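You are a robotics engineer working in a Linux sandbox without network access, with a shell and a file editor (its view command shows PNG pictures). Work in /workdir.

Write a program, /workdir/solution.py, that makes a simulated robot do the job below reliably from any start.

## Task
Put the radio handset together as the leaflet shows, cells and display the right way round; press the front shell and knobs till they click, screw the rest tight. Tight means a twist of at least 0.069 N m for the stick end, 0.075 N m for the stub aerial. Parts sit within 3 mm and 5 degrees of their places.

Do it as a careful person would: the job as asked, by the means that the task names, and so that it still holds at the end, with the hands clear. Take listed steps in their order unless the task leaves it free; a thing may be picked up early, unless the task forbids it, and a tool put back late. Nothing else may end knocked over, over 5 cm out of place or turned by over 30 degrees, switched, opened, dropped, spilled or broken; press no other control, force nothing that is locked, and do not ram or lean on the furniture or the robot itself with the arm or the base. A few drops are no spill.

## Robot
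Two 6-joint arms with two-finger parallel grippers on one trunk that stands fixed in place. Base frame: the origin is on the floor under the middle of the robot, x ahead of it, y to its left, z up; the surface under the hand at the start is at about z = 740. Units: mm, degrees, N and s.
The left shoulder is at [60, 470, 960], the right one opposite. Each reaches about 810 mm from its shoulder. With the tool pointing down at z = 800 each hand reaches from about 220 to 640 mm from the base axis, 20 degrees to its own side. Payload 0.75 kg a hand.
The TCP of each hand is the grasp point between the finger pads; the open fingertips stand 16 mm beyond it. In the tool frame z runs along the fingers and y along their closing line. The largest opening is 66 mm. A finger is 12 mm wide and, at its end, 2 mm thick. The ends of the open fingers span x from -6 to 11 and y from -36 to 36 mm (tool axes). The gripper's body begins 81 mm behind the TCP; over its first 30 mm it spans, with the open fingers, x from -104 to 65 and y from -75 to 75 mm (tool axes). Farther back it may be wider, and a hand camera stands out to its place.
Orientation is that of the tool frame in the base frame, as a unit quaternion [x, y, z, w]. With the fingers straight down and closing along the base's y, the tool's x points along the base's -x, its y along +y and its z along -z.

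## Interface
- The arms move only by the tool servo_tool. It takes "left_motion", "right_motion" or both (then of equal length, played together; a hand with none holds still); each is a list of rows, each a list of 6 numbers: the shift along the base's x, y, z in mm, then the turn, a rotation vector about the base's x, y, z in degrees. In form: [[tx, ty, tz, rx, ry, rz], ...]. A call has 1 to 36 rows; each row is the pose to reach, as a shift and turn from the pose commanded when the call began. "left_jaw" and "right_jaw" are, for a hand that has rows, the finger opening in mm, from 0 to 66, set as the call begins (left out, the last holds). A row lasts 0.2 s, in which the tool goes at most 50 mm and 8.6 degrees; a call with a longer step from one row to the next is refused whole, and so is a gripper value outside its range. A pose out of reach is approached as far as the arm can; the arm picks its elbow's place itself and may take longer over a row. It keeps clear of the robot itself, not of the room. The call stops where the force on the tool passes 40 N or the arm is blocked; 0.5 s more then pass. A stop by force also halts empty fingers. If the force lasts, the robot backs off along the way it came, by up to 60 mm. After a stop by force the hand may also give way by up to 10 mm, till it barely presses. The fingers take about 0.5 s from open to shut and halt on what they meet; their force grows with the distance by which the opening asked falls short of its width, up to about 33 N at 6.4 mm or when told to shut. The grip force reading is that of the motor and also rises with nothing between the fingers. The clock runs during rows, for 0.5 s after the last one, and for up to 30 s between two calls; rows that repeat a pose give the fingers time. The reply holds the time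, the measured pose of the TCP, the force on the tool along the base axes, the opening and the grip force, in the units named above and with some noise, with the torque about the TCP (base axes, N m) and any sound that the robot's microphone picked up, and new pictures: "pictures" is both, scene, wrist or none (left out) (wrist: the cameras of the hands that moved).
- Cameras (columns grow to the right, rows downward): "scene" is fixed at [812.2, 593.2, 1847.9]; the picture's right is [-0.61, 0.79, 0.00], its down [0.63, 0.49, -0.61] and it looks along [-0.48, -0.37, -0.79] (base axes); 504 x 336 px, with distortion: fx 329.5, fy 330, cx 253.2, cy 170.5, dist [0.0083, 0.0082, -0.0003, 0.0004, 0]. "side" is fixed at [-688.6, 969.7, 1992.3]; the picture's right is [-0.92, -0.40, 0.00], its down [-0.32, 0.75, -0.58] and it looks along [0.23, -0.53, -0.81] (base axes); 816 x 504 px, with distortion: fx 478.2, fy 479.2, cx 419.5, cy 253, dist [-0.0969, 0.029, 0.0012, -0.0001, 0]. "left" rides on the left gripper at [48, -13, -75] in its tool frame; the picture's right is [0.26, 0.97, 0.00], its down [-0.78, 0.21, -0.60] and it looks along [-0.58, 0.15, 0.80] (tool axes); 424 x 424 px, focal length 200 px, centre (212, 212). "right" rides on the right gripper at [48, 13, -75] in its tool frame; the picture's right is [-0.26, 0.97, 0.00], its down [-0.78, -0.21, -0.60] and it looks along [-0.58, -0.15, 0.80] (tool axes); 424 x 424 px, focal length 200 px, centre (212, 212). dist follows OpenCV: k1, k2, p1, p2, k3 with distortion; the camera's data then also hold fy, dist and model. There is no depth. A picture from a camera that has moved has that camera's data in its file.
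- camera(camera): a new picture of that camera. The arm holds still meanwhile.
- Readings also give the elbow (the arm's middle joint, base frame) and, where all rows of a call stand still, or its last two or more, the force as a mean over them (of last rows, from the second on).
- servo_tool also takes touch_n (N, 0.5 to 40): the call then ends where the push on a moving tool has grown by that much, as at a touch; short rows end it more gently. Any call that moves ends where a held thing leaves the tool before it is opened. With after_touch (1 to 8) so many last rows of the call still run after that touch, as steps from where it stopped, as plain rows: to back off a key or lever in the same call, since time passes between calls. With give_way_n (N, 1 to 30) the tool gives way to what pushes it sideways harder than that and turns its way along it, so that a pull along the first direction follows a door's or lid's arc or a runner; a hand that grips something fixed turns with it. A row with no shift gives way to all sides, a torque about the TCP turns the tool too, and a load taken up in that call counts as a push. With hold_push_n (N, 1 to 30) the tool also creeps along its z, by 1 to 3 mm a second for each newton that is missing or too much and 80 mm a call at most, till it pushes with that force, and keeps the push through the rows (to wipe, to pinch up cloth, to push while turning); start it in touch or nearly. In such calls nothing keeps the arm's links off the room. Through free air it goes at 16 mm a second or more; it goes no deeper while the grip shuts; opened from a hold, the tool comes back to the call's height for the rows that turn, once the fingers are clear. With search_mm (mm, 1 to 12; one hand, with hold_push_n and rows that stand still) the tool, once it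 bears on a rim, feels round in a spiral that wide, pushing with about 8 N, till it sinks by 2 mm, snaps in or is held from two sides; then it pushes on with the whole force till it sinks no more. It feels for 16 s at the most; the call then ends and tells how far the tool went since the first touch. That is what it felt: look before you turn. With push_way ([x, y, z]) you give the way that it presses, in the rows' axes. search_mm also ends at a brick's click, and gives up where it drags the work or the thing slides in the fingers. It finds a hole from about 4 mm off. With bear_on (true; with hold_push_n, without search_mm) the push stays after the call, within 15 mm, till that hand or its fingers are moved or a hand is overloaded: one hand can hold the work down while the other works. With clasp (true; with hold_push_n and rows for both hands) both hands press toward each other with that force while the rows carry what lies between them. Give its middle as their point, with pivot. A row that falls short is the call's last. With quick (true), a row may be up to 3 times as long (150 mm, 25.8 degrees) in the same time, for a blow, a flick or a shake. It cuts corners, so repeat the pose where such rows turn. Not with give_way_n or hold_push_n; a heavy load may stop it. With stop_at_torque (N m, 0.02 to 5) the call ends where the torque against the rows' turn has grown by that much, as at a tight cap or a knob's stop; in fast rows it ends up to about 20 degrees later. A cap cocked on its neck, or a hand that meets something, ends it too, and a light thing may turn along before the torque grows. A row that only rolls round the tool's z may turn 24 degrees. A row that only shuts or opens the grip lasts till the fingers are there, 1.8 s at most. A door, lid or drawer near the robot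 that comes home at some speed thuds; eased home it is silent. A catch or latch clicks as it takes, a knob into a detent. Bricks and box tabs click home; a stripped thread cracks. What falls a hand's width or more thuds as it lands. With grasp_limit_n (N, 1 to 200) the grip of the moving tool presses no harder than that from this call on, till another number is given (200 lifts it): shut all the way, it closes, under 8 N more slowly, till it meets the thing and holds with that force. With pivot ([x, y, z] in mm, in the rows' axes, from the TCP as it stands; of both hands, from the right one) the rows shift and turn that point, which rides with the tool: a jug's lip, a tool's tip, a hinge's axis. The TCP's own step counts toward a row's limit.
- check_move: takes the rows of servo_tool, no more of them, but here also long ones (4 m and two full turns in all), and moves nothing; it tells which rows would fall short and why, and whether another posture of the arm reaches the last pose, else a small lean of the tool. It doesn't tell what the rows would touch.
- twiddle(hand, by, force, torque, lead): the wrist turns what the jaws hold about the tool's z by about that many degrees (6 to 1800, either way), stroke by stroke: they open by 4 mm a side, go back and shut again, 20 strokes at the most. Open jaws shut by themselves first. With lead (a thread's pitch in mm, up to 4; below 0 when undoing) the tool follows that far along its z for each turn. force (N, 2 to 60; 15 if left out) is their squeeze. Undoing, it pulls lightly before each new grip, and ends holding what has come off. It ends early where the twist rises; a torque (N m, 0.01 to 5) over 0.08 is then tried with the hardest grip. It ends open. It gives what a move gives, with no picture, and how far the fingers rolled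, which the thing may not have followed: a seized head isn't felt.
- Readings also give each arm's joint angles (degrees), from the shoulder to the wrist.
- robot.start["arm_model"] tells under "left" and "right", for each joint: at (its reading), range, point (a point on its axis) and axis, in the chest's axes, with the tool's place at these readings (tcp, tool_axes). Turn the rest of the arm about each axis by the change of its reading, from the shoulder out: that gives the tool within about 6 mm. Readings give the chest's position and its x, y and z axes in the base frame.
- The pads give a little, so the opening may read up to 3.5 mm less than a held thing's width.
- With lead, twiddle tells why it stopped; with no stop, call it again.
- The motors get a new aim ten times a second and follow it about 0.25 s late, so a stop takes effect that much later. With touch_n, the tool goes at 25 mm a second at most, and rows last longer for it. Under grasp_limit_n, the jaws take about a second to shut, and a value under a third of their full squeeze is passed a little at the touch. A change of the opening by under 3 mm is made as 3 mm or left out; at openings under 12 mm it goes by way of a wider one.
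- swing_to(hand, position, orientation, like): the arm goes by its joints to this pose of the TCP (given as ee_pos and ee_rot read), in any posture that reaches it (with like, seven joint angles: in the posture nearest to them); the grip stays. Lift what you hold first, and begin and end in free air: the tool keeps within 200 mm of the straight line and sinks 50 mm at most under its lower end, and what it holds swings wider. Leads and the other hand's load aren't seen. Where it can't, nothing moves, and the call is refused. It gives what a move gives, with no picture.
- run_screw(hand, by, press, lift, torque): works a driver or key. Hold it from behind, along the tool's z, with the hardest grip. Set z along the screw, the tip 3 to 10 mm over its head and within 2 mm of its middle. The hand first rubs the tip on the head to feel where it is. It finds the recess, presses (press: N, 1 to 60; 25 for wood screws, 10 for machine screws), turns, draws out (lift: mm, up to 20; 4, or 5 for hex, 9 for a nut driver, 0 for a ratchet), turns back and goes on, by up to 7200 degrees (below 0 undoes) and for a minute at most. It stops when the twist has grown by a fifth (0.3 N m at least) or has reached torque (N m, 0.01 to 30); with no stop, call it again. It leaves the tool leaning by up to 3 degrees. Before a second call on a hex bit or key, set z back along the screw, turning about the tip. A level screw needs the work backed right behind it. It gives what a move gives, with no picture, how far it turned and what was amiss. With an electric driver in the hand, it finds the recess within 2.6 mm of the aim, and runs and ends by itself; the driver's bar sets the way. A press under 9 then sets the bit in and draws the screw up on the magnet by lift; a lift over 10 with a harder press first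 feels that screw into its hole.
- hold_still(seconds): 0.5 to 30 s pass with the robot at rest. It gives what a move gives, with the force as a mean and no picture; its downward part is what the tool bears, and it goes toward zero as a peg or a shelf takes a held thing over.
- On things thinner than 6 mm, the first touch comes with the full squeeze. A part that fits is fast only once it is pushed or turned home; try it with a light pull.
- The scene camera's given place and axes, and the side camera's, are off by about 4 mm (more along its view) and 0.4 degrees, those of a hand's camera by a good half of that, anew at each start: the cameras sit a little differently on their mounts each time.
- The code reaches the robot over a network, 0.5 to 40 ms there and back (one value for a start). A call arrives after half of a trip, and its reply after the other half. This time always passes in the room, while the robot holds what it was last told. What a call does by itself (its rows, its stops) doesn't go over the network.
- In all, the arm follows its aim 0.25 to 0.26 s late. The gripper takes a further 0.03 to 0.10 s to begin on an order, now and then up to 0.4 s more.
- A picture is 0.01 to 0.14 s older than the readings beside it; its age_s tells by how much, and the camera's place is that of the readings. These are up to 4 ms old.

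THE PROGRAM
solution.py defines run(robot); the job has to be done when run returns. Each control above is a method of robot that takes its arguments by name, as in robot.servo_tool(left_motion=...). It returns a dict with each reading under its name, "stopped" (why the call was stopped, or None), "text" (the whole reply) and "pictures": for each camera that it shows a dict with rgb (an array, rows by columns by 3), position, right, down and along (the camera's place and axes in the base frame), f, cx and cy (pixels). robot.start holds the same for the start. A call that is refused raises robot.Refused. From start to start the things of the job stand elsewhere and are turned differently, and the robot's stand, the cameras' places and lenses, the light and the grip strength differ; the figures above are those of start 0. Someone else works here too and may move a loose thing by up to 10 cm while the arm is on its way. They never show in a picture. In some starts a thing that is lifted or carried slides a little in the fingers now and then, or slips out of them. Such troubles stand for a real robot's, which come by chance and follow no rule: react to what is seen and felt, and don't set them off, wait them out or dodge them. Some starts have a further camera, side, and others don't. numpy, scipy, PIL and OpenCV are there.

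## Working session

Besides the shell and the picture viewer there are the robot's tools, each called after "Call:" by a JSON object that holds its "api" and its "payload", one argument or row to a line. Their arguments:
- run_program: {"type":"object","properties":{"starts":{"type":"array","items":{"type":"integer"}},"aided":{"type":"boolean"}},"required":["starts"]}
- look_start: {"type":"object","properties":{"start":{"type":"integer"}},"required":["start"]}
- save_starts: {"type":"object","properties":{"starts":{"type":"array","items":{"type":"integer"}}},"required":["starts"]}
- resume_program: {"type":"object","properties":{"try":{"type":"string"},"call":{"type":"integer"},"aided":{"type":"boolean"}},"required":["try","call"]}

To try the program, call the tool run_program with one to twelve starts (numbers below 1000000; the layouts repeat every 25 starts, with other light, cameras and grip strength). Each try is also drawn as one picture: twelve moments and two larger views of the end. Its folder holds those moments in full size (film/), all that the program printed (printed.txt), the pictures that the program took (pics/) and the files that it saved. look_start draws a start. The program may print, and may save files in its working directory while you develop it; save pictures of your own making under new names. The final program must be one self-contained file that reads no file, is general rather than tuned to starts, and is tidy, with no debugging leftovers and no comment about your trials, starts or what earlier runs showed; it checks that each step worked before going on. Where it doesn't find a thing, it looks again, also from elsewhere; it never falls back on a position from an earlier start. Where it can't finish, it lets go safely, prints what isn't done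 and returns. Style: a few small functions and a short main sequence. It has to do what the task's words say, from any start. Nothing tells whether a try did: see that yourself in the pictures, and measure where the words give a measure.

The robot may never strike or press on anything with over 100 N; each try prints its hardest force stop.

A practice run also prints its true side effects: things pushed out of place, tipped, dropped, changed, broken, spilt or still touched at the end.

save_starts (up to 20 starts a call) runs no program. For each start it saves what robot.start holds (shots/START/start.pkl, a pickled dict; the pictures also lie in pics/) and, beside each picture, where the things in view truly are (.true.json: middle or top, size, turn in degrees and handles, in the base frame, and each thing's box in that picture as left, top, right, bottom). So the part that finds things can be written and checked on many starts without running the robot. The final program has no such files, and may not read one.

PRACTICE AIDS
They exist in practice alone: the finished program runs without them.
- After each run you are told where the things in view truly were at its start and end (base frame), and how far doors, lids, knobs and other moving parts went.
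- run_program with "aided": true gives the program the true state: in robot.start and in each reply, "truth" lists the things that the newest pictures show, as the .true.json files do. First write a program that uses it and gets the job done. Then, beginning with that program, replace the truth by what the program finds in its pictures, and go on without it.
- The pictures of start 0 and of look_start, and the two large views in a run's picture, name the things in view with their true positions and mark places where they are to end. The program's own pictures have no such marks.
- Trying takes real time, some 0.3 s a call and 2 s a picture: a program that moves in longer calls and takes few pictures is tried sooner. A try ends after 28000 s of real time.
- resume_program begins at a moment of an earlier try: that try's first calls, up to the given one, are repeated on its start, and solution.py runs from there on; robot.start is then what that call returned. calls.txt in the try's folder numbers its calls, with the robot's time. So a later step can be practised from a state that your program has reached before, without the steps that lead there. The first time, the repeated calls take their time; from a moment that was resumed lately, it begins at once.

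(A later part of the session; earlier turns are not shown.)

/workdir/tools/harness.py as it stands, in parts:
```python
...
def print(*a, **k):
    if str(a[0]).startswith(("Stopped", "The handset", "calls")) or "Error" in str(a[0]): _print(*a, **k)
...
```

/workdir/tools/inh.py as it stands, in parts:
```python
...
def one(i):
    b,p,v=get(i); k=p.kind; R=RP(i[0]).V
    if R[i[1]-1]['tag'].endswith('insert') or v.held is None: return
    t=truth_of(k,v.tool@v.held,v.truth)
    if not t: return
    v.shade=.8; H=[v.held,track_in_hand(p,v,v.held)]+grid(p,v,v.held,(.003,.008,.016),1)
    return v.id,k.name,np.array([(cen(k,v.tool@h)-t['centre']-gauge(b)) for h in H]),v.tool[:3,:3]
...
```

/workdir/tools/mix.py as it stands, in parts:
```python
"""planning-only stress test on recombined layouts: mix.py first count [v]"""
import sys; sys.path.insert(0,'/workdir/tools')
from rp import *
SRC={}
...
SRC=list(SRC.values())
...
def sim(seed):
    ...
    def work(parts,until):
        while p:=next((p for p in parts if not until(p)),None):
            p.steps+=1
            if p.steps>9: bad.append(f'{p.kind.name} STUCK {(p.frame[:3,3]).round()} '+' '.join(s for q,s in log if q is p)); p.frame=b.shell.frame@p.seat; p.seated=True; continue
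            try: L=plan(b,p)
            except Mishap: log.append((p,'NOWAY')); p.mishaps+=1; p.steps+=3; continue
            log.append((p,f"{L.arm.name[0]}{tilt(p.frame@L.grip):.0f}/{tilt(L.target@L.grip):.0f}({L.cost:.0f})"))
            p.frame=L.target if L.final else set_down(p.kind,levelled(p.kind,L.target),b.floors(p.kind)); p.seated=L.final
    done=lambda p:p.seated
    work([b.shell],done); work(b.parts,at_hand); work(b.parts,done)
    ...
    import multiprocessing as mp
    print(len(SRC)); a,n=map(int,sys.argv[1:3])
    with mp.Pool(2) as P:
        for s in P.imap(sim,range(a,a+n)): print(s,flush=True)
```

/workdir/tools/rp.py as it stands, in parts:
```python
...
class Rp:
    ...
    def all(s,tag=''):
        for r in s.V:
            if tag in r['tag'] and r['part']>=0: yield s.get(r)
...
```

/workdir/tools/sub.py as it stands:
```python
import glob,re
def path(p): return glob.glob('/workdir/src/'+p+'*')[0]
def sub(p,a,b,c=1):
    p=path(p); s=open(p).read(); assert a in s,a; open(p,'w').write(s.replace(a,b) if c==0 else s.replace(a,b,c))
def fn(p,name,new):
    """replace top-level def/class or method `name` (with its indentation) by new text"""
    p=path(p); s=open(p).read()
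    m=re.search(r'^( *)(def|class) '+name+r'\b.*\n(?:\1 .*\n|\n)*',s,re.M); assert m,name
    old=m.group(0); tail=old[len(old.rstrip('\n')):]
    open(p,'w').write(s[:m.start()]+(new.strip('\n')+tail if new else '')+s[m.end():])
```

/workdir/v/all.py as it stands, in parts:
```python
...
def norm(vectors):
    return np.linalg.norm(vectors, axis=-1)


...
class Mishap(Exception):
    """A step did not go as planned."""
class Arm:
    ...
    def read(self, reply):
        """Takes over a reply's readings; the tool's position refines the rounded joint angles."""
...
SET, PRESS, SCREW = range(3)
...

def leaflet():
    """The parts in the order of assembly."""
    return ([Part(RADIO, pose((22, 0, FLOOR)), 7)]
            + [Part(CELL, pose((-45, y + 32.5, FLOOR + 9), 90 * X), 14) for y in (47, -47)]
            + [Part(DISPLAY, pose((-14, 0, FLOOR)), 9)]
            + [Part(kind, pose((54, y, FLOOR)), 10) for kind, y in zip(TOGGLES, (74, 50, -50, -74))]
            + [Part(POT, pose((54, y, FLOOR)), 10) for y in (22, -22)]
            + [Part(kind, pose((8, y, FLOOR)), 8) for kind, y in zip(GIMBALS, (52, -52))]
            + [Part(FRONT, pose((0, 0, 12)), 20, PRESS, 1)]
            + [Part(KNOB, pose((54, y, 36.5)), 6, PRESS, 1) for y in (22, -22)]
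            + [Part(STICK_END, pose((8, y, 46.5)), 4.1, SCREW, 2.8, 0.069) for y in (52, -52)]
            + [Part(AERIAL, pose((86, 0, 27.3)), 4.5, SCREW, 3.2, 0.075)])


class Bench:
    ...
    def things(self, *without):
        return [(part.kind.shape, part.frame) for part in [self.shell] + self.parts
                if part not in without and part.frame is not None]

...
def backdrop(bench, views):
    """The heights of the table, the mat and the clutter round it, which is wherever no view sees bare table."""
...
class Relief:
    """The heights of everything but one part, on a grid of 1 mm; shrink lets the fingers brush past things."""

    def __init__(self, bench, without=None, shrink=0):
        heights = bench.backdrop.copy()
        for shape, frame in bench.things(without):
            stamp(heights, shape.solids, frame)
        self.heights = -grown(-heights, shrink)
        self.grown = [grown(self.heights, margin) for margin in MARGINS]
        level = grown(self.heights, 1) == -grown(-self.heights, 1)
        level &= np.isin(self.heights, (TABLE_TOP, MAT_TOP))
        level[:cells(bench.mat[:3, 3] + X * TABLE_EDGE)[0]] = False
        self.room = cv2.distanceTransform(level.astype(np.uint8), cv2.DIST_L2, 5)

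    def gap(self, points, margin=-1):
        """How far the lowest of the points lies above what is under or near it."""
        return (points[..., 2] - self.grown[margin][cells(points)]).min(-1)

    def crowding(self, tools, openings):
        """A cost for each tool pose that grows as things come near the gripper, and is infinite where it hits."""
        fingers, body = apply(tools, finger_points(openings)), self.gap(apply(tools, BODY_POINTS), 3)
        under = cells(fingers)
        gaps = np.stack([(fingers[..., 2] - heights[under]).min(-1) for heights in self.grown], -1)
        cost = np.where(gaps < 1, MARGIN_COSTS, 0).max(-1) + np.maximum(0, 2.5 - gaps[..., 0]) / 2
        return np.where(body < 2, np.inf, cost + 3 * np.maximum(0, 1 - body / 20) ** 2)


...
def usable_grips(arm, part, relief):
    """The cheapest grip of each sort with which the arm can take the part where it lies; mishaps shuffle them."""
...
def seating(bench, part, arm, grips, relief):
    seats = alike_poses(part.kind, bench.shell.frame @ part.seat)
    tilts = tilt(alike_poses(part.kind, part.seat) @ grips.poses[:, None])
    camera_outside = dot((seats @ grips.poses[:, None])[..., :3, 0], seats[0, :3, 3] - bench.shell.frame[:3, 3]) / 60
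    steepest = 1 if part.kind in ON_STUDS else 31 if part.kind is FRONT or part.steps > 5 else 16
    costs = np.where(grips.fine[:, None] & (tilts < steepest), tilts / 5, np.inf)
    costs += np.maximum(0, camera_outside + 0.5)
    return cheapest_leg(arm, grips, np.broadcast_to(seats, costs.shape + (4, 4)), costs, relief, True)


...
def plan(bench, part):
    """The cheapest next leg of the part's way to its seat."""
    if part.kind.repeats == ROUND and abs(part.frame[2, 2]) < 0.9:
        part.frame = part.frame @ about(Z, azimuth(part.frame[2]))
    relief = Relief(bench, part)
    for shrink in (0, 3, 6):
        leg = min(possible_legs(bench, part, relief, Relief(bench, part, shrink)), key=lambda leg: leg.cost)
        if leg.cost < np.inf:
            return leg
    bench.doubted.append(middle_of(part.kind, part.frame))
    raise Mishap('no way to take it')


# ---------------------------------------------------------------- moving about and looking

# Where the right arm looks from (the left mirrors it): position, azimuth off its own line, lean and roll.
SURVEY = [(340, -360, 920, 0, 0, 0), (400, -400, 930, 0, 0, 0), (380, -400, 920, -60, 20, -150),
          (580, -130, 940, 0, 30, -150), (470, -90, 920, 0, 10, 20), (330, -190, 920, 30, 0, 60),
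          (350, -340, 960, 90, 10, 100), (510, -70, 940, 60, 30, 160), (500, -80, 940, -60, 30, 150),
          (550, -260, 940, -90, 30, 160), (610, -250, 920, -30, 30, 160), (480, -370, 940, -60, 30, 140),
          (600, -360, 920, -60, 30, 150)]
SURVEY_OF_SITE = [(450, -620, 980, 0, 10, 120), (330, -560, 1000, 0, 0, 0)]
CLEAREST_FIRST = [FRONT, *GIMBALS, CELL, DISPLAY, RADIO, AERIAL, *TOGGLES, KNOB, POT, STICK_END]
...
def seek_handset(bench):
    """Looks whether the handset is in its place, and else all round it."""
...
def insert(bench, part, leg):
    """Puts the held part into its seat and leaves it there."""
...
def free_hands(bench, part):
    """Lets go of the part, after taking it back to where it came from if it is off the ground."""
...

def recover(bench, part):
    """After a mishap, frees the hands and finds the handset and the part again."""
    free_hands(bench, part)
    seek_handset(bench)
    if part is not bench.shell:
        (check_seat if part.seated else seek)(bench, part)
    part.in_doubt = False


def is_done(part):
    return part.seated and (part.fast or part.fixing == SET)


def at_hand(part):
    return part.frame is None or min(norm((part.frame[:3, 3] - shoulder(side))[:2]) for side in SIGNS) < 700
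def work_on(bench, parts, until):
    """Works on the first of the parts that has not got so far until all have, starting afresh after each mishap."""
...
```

View /workdir/v/a.png

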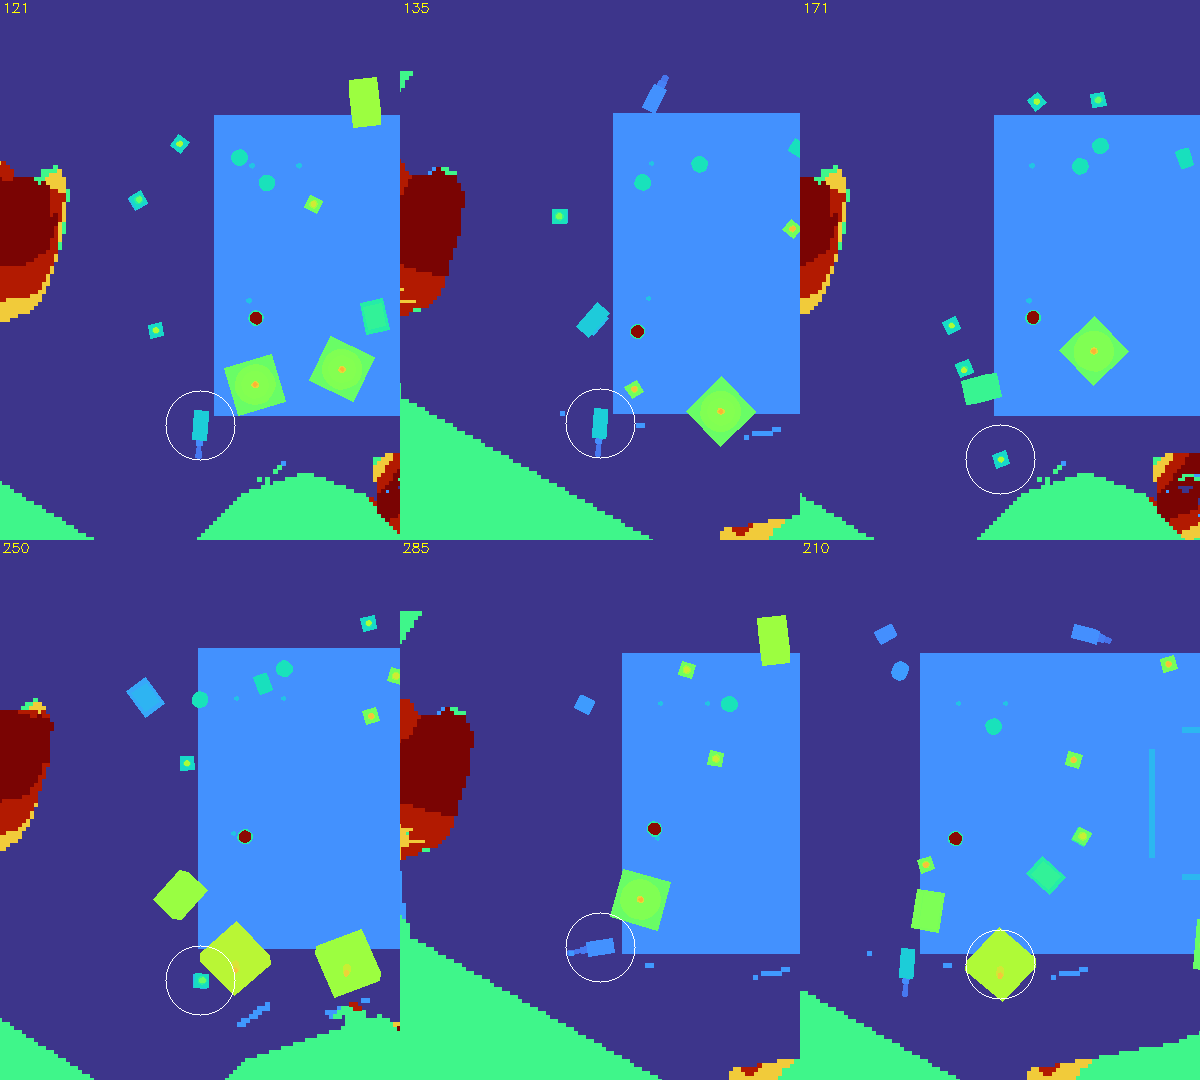

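```bash
cd /workdir; python - <<'E'
import sys; sys.path.insert(0,'/workdir/tools')
from sub import *
sub('g','''    """The heights of everything but one part, on a grid of 1 mm; shrink lets the fingers brush past things."""

    def __init__(self, bench, without=None, shrink=0):
        heights = bench.backdrop.copy()
        for shape, frame in bench.things(without):''','''    """The heights of everything but the given parts, on a grid of 1 mm; shrink lets the fingers brush past things."""

    def __init__(self, bench, *without, shrink=0):
        heights = bench.backdrop.copy()
        for shape, frame in bench.things(*without):''')
sub('h',"Relief(bench, part, shrink))","Relief(bench, part, shrink=shrink))")
sub('h',"""    costs = np.where(grips.fine[:, None] & (tilts < steepest), tilts / 5, np.inf)
""","""    its_turn = all(map(is_done, bench.parts[:bench.parts.index(part)]))
    costs = np.where(its_turn & grips.fine[:, None] & (tilts < steepest), tilts / 5, np.inf)
""")
fn('j','is_done','')
sub('g','''def leaflet():''','''def is_done(part):
    return part.seated and (part.fast or part.fixing == SET)


def leaflet():''')
sub('h',"""    raise Mishap('no way to take it')
""","""    raise Mishap('no way to take it')


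def obstacle(bench, part):
    \"\"\"The loose part that has to go before this one can be taken, if there is one.\"\"\"
    others = [other for other in bench.parts if other is not part and other.frame is not None and not other.seated]
    others.sort(key=lambda other: norm((other.frame - part.frame)[:3, 3]))
    for count in range(min(8, len(others)) + 1):
        relief = Relief(bench, part, *others[:count])
        if any(len(usable_grips(arm, part, relief).poses) for arm in bench.arms):
            return others[count - 1] if count else None
""")
fn('j','recover','''
def recover(bench, part):
    """After a mishap, frees the hands, finds the handset and the part again, and clears the way to it."""
    free_hands(bench, part)
    seek_handset(bench)
    if part is not bench.shell:
        (check_seat if part.seated else seek)(bench, part)
    part.in_doubt = False
    if not part.seated and (other := obstacle(bench, part)):
        place = other.frame[:3, 3]
        work_on(bench, [other], until=lambda moved: moved.frame is not None and norm(moved.frame[:3, 3] - place) > 40)
''')
E
python - <<'E'
s=open('/workdir/tools/mix.py').read()
s=s.replace("except Mishap: log.append((p,'NOWAY')); p.mishaps+=1; p.steps+=3; continue","""except Mishap:
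                log.append((p,'NOWAY')); p.mishaps+=1; p.steps+=1
                if o:=obstacle(b,p): log[-1]=(p,'NOWAY'); pl=o.frame[:3,3]; bad.append(f'[aside {o.kind.name}]'); work([o],lambda o:o.seated or norm(o.frame[:3,3]-pl)>40)
                continue""").replace("p.seated=L.final","p.seated=p.fast=L.final").replace("p.seated=True; continue","p.seated=p.fast=True; continue")
s=s.replace("print(len(SRC)); a,n=map(int,sys.argv[1:3])","print(len(SRC)); seeds=eval(sys.argv[1])").replace("range(a,a+n)","seeds")
open('/workdir/tools/mix.py','w').write(s)
E
grep -n "Relief(" src/*.py | grep -v "Relief(bench)\|Relief(bench, part)"; python tools/mix.py 121,135,171,250,285,210 | cut -c1-330
```

```text
src/h_planning.py:171:        leg = min(possible_legs(bench, part, relief, Relief(bench, part, shrink=shrink)), key=lambda leg: leg.cost)
src/h_planning.py:183:        relief = Relief(bench, part, *others[:count])
25
121 mat [565.  80.] legs 37 19s [aside aerial] | [aside red gimbal] | green toggle NOWAY NOWAY r39/55(36) r35/47(20) l0/0(1)
135 mat [ 563. -120.] legs 39 19s [aside aerial] | green toggle NOWAY r29/37(48) r35/47(18) l0/0(0) | blue gimbal r40/40(44) l40/40(28) l0/0(3)
171 mat [565.  80.] legs 34 18s [aside aerial] | [aside green toggle] | yellow toggle NOWAY NOWAY r50/50(35) l0/0(0)
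250 mat [558.  29.] legs 35 18s [aside red gimbal] | potentiometer NOWAY r37/35(28) l0/0(2) | blue gimbal r50/65(42) l15/15(7)
285 mat [ 563. -120.] legs 38 25s red toggle STUCK [ 705. -454.  747.] NOWAY NOWAY NOWAY NOWAY NOWAY | blue gimbal r51/50(45) l15/15(7)
210 mat [ 563. -120.] legs 45 26s red gimbal STUCK [ 533. -160.  754.] r30/50(48) r0/0(43) r0/0(42) r0/0(43) r0/0(42) r0/0(43) r0/0(42) r0/0(43) r0/0(42) | red gimbal r30/50(48) r0/0(43) r0/0(42) r0/0(43) r0/0(42) r0/0(43) r0/0(42) r0/0(43) r0/0(42) | blue gimbal r40/40(43) l40/40(29) l0/0(3)
```

```bash
cd /workdir && ls && ls src tools v | head -100 && wc -l src/*.py
```

```text
pics
runs
shots
solution.py
src
start0
tools
v
src:
a_geometry.py
b_models.py
c_vision.py
d_calibration.py
e_arm.py
f_finding.py
g_bench.py
h_planning.py
i_watching.py
j_handling.py

tools:
__pycache__
ba.py
both.py
brief.py
build.py
cal0.py
cl.py
colstat.py
cov2.py
cover.py
det.py
dev.py
dry.py
ds.py
el.py
far.py
fingerfit.py
fitk.py
fitk2.py
fitk3.py
gauge.py
harness.py
hooks.py
hs.py
inh.py
inh2.py
ins.py
kn.py
lagdata.py
lib.py
lint.py
lst.py
mix.py
mont.py
mx2.py
ortho.py
par.sh
partfit.py
plot.py
pn.py
rig.py
rp.py
s.sh
seat.py
shellfit.py
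show.py
sk.py
stat.py
stat2.py
sub.py
sv.py
sweep.py
sweep2.py
t1.py
t10.py
t11.py
t2.py
t3.py
t4.py
t458.py
t5.py
t514.py
t6.py
t7.py
t8.py
t9.py
trk.py
tt.py
up.py

v:
a.png
all.py
b.png
bf.pkl
cal.pkl
cal23.pkl
cfg.json
det_new.txt
det_old.txt
final038.py
hs.pkl
meas.pkl
mix0.txt
mix1.txt
rows202.pkl
shell.pkl
  202 src/a_geometry.py
  144 src/b_models.py
  157 src/c_vision.py
   40 src/d_calibration.py
  195 src/e_arm.py
  206 src/f_finding.py
  154 src/g_bench.py
  187 src/h_planning.py
  265 src/i_watching.py
  324 src/j_handling.py
 1874 total
```

```bash
cd /workdir && cat src/g_bench.py src/h_planning.py
```

```text
# ---------------------------------------------------------------- the bench

GRID_CORNER, GRID_SIZE = np.array([100, -760]), np.array([840, 1680])
MARGINS, MARGIN_COSTS = (0, 1.5, 3, 6, 12), np.array([np.inf, 10, 3, 1, 0.3])
FINGER_POINTS = np.vstack([FINGER.points[::2], FINGER.patches[0][::4], FINGER.corners])
BODY_POINTS = GRIPPER_BODY.patches[0][GRIPPER_BODY.patches[1][:, 2] > -0.5]
PARTS_AREA = np.array([(-196, -450), (210, 450)])
TRUNK = box(ANY, (372, 2000), (0, 838))
SET, PRESS, SCREW = range(3)
ON_STUDS = KNOB, STICK_END, AERIAL


class Part:
    """A part and its seat in the back shell's frame.

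    From where it first meets the handset it slips in by entry, and is then pressed or screwed down by travel.
    """

    def __init__(self, kind, seat, entry, fixing=SET, travel=0, torque=None):
        self.kind, self.seat, self.entry = kind, seat, entry
        self.fixing, self.travel, self.torque = fixing, travel, torque
        self.frame, self.leg, self.steps, self.mishaps = None, None, 0, 0
        self.seated, self.fast, self.in_doubt = False, False, False

    def uprightness(self, frames):
        """1 where the part is the same way up as in its seat, -1 where it is upside down."""
        return (frames[..., 2, :3] @ alike_poses(self.kind, self.seat)[:, 2, :3].T).max(-1)


def is_done(part):
    return part.seated and (part.fast or part.fixing == SET)


def leaflet():
    """The parts in the order of assembly."""
    return ([Part(RADIO, pose((22, 0, FLOOR)), 7)]
            + [Part(CELL, pose((-45, y + 32.5, FLOOR + 9), 90 * X), 14) for y in (47, -47)]
            + [Part(DISPLAY, pose((-14, 0, FLOOR)), 9)]
            + [Part(kind, pose((54, y, FLOOR)), 10) for kind, y in zip(TOGGLES, (74, 50, -50, -74))]
            + [Part(POT, pose((54, y, FLOOR)), 10) for y in (22, -22)]
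            + [Part(kind, pose((8, y, FLOOR)), 8) for kind, y in zip(GIMBALS, (52, -52))]
            + [Part(FRONT, pose((0, 0, 12)), 20, PRESS, 1)]
            + [Part(KNOB, pose((54, y, 36.5)), 6, PRESS, 1) for y in (22, -22)]
            + [Part(STICK_END, pose((8, y, 46.5)), 4.1, SCREW, 2.8, 0.069) for y in (52, -52)]
            + [Part(AERIAL, pose((86, 0, 27.3)), 4.5, SCREW, 3.2, 0.075)])


class Bench:
    """All that is known of the arms, the mat and the parts."""

    def __init__(self, robot):
        self.arms = self.right, self.left = Arm(robot, 'right'), Arm(robot, 'left')
        self.right.other, self.left.other = self.left, self.right
        self.shell, self.parts = Part(BACK, UPRIGHT, 0), leaflet()
        self.mat, self.backdrop, self.surveys, self.doubted = None, None, 0, []
        self.clutter = np.zeros(GRID_SIZE, bool)

    def things(self, *without):
        return [(part.kind.shape, part.frame) for part in [self.shell] + self.parts
                if part not in without and part.frame is not None]

    def outer_shell(self):
        return next((part for part in self.parts if part.kind is FRONT and part.seated), self.shell)

    def floors(self, kind):
        """What a kind of part may lie on, besides the table."""
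        closed = self.outer_shell().kind is FRONT and kind in ON_STUDS
        return [(self.mat, MAT_SIZE)] + [(raised(self.outer_shell().frame, PLATE), FRONT.size[:2])] * closed

    def seat_of(self, part):
        """Where the part sits once it is put in, turned the way that its last leg brings it."""
        seat = raised(self.shell.frame @ part.seat, part.travel * (not part.fast))
        return nearest_alike(part.kind, seat, part.leg.target)

    def over_handset(self, point):
        return (abs(apply(inv(self.shell.frame), point[None])[0, :2] - (12, 0)) < (82, 90)).all()

    def shift_handset(self, frame):
        for part in self.parts:
            if part.seated:
                part.frame = frame @ inv(self.shell.frame) @ part.frame
        self.shell.frame = frame


def cells(points):
    return tuple(np.clip((points[..., k] + 0.5 - GRID_CORNER[k]).astype(np.int32), 0, GRID_SIZE[k] - 1) for k in (0, 1))


def stamp(heights, solids, frame):
    for _, corners in solids:
        world = apply(frame, corners)
        outline = cv2.convexHull(np.stack(cells(world)[::-1], -1))
        x, y, width, height = cv2.boundingRect(outline)
        patch = heights[y:y + height, x:x + width]
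        np.maximum(patch, cv2.fillConvexPoly(np.zeros_like(patch), outline - (x, y), world[:, 2].max()), out=patch)


def backdrop(bench, views):
    """The heights of the table, the mat and the clutter round it, which is wherever no view sees bare table."""
    layers = np.array([0, 15, 35, 60, 90, 130])
    corner = bench.mat[:2, 3] + (TABLE_EDGE + 10, -600)
    votes = Votes(views, corner, corner + (520, 1340), layers)
    clear = (votes.bare > 0.25) | (votes.counts == 0) & (layers >= 35)
    clutter = np.zeros(GRID_SIZE, np.float32)
    clutter[cells(votes.spots[:, :, 0])] = TABLE_TOP + np.where(clear, layers, 200).min(-1)
    heights, known = np.full(GRID_SIZE, TABLE_TOP, np.float32), np.zeros(GRID_SIZE, np.float32)
    stamp(heights, [box(ANY, MAT_SIZE, (-1, 0))] + NEST + PINS, bench.mat)
    stamp(heights, [TRUNK], UPRIGHT)
    for shape, frame in bench.things():
        stamp(known, shape.solids, frame)
    explained = (grown(known, 16) > 0) | (grown(heights, 8) > TABLE_TOP)
    return np.maximum(heights, cv2.dilate(clutter * ~explained, np.ones((5, 5))))


def mark_clutter(bench):
    """Notes what stands round the parts' area, so that none of it is ever taken for a part."""
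    bench.clutter = grown(bench.backdrop, 12) > TABLE_TOP
    rows, columns = cells(bench.mat[:2, 3] + PARTS_AREA)
    bench.clutter[slice(*rows), slice(*columns)] = False


def finger_points(openings):
    """Points on both fingers in the tool's frame, for each opening."""
    points = FINGER_POINTS + np.multiply.outer(openings, Y / 2)[..., None, :]
    return np.concatenate([points, points * (1, -1, 1)], -2)


class Relief:
    """The heights of everything but the given parts, on a grid of 1 mm; shrink lets the fingers brush past things."""

    def __init__(self, bench, *without, shrink=0):
        heights = bench.backdrop.copy()
        for shape, frame in bench.things(*without):
            stamp(heights, shape.solids, frame)
        self.heights = -grown(-heights, shrink)
        self.grown = [grown(self.heights, margin) for margin in MARGINS]
        level = grown(self.heights, 1) == -grown(-self.heights, 1)
        level &= np.isin(self.heights, (TABLE_TOP, MAT_TOP))
        level[:cells(bench.mat[:3, 3] + X * TABLE_EDGE)[0]] = False
        self.room = cv2.distanceTransform(level.astype(np.uint8), cv2.DIST_L2, 5)

    def gap(self, points, margin=-1):
        """How far the lowest of the points lies above what is under or near it."""
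        return (points[..., 2] - self.grown[margin][cells(points)]).min(-1)

    def crowding(self, tools, openings):
        """A cost for each tool pose that grows as things come near the gripper, and is infinite where it hits."""
        fingers, body = apply(tools, finger_points(openings)), self.gap(apply(tools, BODY_POINTS), 3)
        under = cells(fingers)
        gaps = np.stack([(fingers[..., 2] - heights[under]).min(-1) for heights in self.grown], -1)
        cost = np.where(gaps < 1, MARGIN_COSTS, 0).max(-1) + np.maximum(0, 2.5 - gaps[..., 0]) / 2
        return np.where(body < 2, np.inf, cost + 3 * np.maximum(0, 1 - body / 20) ** 2)


# ---------------------------------------------------------------- planning

Grips = collections.namedtuple('Grips', 'poses widths openings fine sort costs')
Leg = collections.namedtuple('Leg', 'cost arm grip width opening target final')
STEEPEST, TURN_COST, STOPOVER_COST = 66, 10, 20


def tilt(tools):
    return np.degrees(np.arccos(np.clip(-tools[..., 2, 2], -1, 1)))


def tool_at(points, azimuth, lean=0, roll=0):
    """A tool that points down, leaning so that it reaches out along the azimuth."""
    return pose(points) @ about(Z, azimuth) @ about(Y, 180 - lean) @ about(Z, roll)


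def azimuth(vectors):
    return np.degrees(np.arctan2(vectors[..., 1], vectors[..., 0]))


def some(grips, which):
    return Grips(*(values[which] for values in grips))


def all_grips(part):
    """Tool poses in the part's frame. Grips of one sort differ only in ways that do not matter once it is lifted."""
    rows = np.array([(*point, *turn, width, index, k * (len(hold) < ROUND), lean, depth, gap)
                     for index, hold in enumerate(part.kind.holds) for k, (point, turn, width) in enumerate(hold)
                     for lean, depth, gap in itertools.product(range(-180, 180, 5), (4, 2), (5, 3))])
    widths, index, side, lean, depth, gap = rows[:, 6:].T
    across = np.where((part.fixing == SCREW) & (lean == 0), 0.5, PAD_MIDDLE)
    poses = pose(rows[:, :3], rows[:, 3:6]) @ about(Y, 180 - lean) @ pose(np.c_[-across, 0 * lean, depth - FINGERTIP])
    upward = (levelled(part.kind, part.frame) @ poses)[:, 2, :2]
    sort = np.unique(np.c_[index, side, (30 * upward).round()], axis=0, return_inverse=True)[1].ravel()
    costs = np.where(abs(upward[:, 1]) < 0.45, (4 - depth) / 4 + (5 - gap) / 2 + index / 4, np.inf)
    return Grips(poses, widths, widths + 2 * gap, index == 0, sort, costs)


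def awkwardness(arm, tools):
    """The cost of a tool pose and of the way up from it."""
    strain = np.maximum(arm.strain(tools), arm.strain(raised(tools, 25)))
    return np.where(tilt(tools) < STEEPEST, strain + (tilt(tools) / 25) ** 2, np.inf)


def usable_grips(arm, part, relief):
    """The cheapest grip of each sort with which the arm can take the part where it lies; mishaps shuffle them."""
    def self_contact(grips):
        points = apply(grips.poses, finger_points(grips.openings))
        return np.interp([part.kind.shape.distance(each).min() for each in points], (0.5, 2), (3, 0), np.inf)

    grips = all_grips(part)
    grips.costs[:] += np.random.default_rng(part.mishaps).random(grips.sort.max() + 1)[grips.sort] * part.mishaps
    for cost in (lambda grips: awkwardness(arm, part.frame @ grips.poses),
                 lambda grips: relief.crowding(part.frame @ grips.poses, grips.openings), self_contact):
        grips.costs[:] += cost(grips)
        grips = some(grips, np.argsort(grips.costs)[:(grips.costs < np.inf).sum()])
    return some(grips, np.unique(grips.sort, return_index=True)[1])


def cheapest_leg(arm, grips, targets, costs, relief, final, prospect=None):
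    """targets and costs have a row for each grip. What is dear to compute is computed only where it can matter."""
    tools = targets @ grips.poses[:, None]
    costs = costs + grips.costs[:, None] + awkwardness(arm, tools)
    best = Leg(np.inf, *[None] * 6)
    for chunk in np.array_split(np.argsort(costs, axis=None)[:4000], 20):
        g, t = np.unravel_index(chunk, costs.shape)
        if len(chunk) == 0 or costs[g[0], t[0]] >= best.cost:
            break
        totals = costs[g, t] + relief.crowding(tools[g, t], grips.openings[g]) + (prospect(g, t) if prospect else 0)
        g, t = g[totals.argmin()], t[totals.argmin()]
        if totals.min() < best.cost:
            best = Leg(totals.min(), arm, grips.poses[g], grips.widths[g], grips.openings[g], targets[g, t], final)
    return best


def seating(bench, part, arm, grips, relief):
    seats = alike_poses(part.kind, bench.shell.frame @ part.seat)
    tilts = tilt(alike_poses(part.kind, part.seat) @ grips.poses[:, None])
    camera_outside = dot((seats @ grips.poses[:, None])[..., :3, 0], seats[0, :3, 3] - bench.shell.frame[:3, 3]) / 60
    steepest = 1 if part.kind in ON_STUDS else 31 if part.kind is FRONT or part.steps > 5 else 16
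    its_turn = all(map(is_done, bench.parts[:bench.parts.index(part)]))
    costs = np.where(its_turn & grips.fine[:, None] & (tilts < steepest), tilts / 5, np.inf)
    costs += np.maximum(0, camera_outside + 0.5)
    return cheapest_leg(arm, grips, np.broadcast_to(seats, costs.shape + (4, 4)), costs, relief, True)


def stopover(bench, part, arm, grips, relief, turn, short):
    """A leg to a free spot, on which the part may be turned by a quarter about the fingers' closing line.

    It is let go short of level by so many halves of the angle at which it would topple, and falls the rest.
    """
    kind, level = part.kind, levelled(part.kind, part.frame)
    lean = short * min(20, np.degrees(np.arctan2(min(kind.size[:2]), np.ptp(kind.shape.corners[:, 2]))) / 2)
    lines = (level @ grips.poses)[:, :3, 1]
    square = about(Z, 90 - azimuth(lines)) @ level
    useful = part.uprightness(about(Y, turn) @ square) >= part.uprightness(level) + abs(turn) / 180 - 0.1
    useful &= tilt(about(Y, turn - lean) @ square @ grips.poses) < STEEPEST
    grips, square = some(grips, useful), square[useful]
    x, y, _ = bench.mat[:3, 3]
    spots = lattice(np.arange(x - 170, x + 150, 20), np.arange(y - 200, y + 560, 20), 0)
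    rest = about(Y, turn) @ about(Z, 90 - azimuth(lines[:1])) @ level
    radius = norm((apply(rest, kind.shape.corners) - middle_of(kind, rest)[:, None])[..., :2]).max(initial=0)
    spots = spots[(relief.room[cells(spots)] > radius + 4) & (norm((spots - shoulder(arm.side))[:, :2]) < 720)]
    spots, yaws = np.repeat(spots, 12, 0), np.tile(np.arange(0, 360, 30), len(spots))
    places = pose(spots + np.outer(ground(bench.floors(kind), spots), Z), np.outer(yaws, Z))
    released, rests = (centred(kind, about(Y, angle) @ square, 0) for angle in (turn - lean, turn))
    released, rests = (raised(frames, -lowest(kind, frames)) for frames in (released, rests))
    standing = (part.uprightness(rests) > 0.9)[:, None]
    costs = np.maximum(0, norm((spots - shoulder(bench.left.side))[:, :2]) - 540) / np.where(standing, 12, 50)
    costs += TURN_COST if turn else STOPOVER_COST + 6 * abs(short)
    costs += np.maximum(0, 2 - (relief.room[cells(spots)] - radius) / 15)
    costs += (spots[:, 0] < x - 150) + 3 * (norm((spots - middle_of(kind, part.frame))[:, :2]) < 30) * (turn == 0)

    def prospect(g, t):
        return turning_cost(bench, kind, places[t] @ rests[g], relief) * (abs(rests[g, 2, 2]) < 0.5) * ~standing[g, 0]

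    return cheapest_leg(arm, grips, places @ released[:, None], costs, relief, False, prospect)


def turning_cost(bench, kind, frames, relief):
    """How hard it will be to stand a part up that lies in each of the frames."""
    tools = np.array([tool_at(middle_of(kind, frames) + 2 * Z, azimuth(-frames[:, :3, 2]), lean, roll)
                      for lean, roll in ((36, 0), (42, 180))]) @ pose((-PAD_MIDDLE, 0, 2 - FINGERTIP))
    costs = np.minimum(*(arm.strain(tools) for arm in bench.arms))
    costs += np.maximum(0, 15 - relief.gap(apply(tools, BODY_POINTS[::3]))) / 3
    return np.minimum(10, costs.min(0))


def work_site(bench, arm, grips, relief):
    """A leg that takes the back shell to free table where the arm can work on it pointing straight down.

    It keeps away from tall things, which may stand on a wider foot.
    """
    x, y, _ = bench.mat[:3, 3]
    places = lattice(np.arange(x - 120, x + 100, 10), np.arange(y + 400, y + 640, 10), TABLE_TOP,
                     0, 0, range(0, 360, 15))
    sites = pose(places[:, :3], places[:, 3:])
    footprint = np.vstack([lattice(range(-70, 71, 10), range(-90, 91, 10), 0), (95, 0, 0)])
    under = cells(apply(sites, footprint))
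    room, near_tall = relief.room[under].min(-1), (grown(bench.backdrop, 32)[under] > TABLE_TOP + 50).any(-1)
    seats = apply(sites, np.array([part.seat[:3, 3] for part in bench.parts]))
    radii = norm((seats - shoulder(arm.side))[..., :2])
    costs = np.where(room > 6, 60 / (room + 1), np.inf) + (np.maximum(0, abs(radii - 370).max(-1) - 90) / 40) ** 2
    costs += np.maximum(0, x - 130 - seats[..., 0].min(-1)) / 20 + 15 * near_tall
    best = np.argsort(costs)[:600]
    sites = np.broadcast_to(sites[best], (len(grips.poses), len(best), 4, 4))
    return cheapest_leg(arm, grips, sites, costs[best], relief, True)


def possible_legs(bench, part, relief, tight):
    """The cheapest legs of several kinds; tight is the relief among which the part is taken."""
    grips = usable_grips(bench.left, part, tight)
    if part is bench.shell:
        return [work_site(bench, bench.left, grips, relief)]
    legs = [seating(bench, part, bench.left, grips, relief)]
    if legs[0].cost > STOPOVER_COST:
        for arm, grips in ((bench.left, grips), (bench.right, usable_grips(bench.right, part, tight))):
            for turn, short, least in ((90, 1, TURN_COST), (-90, -1, TURN_COST), (0, 0, STOPOVER_COST),
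                                       (0, 1, STOPOVER_COST + 8), (0, -1, STOPOVER_COST + 8)):
                if len(grips.poses) and min(leg.cost for leg in legs) > least:
                    legs.append(stopover(bench, part, arm, grips, relief, turn, short))
    return legs


def plan(bench, part):
    """The cheapest next leg of the part's way to its seat."""
    if part.kind.repeats == ROUND and abs(part.frame[2, 2]) < 0.9:
        part.frame = part.frame @ about(Z, azimuth(part.frame[2]))
    relief = Relief(bench, part)
    for shrink in (0, 3, 6):
        leg = min(possible_legs(bench, part, relief, Relief(bench, part, shrink=shrink)), key=lambda leg: leg.cost)
        if leg.cost < np.inf:
            return leg
    bench.doubted.append(middle_of(part.kind, part.frame))
    raise Mishap('no way to take it')


def obstacle(bench, part):
    """The loose part that has to go before this one can be taken, if there is one."""
    others = [other for other in bench.parts if other is not part and other.frame is not None and not other.seated]
    others.sort(key=lambda other: norm((other.frame - part.frame)[:3, 3]))
    for count in range(min(8, len(others)) + 1):
        relief = Relief(bench, part, *others[:count])
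        if any(len(usable_grips(arm, part, relief).poses) for arm in bench.arms):
            return others[count - 1] if count else None
```

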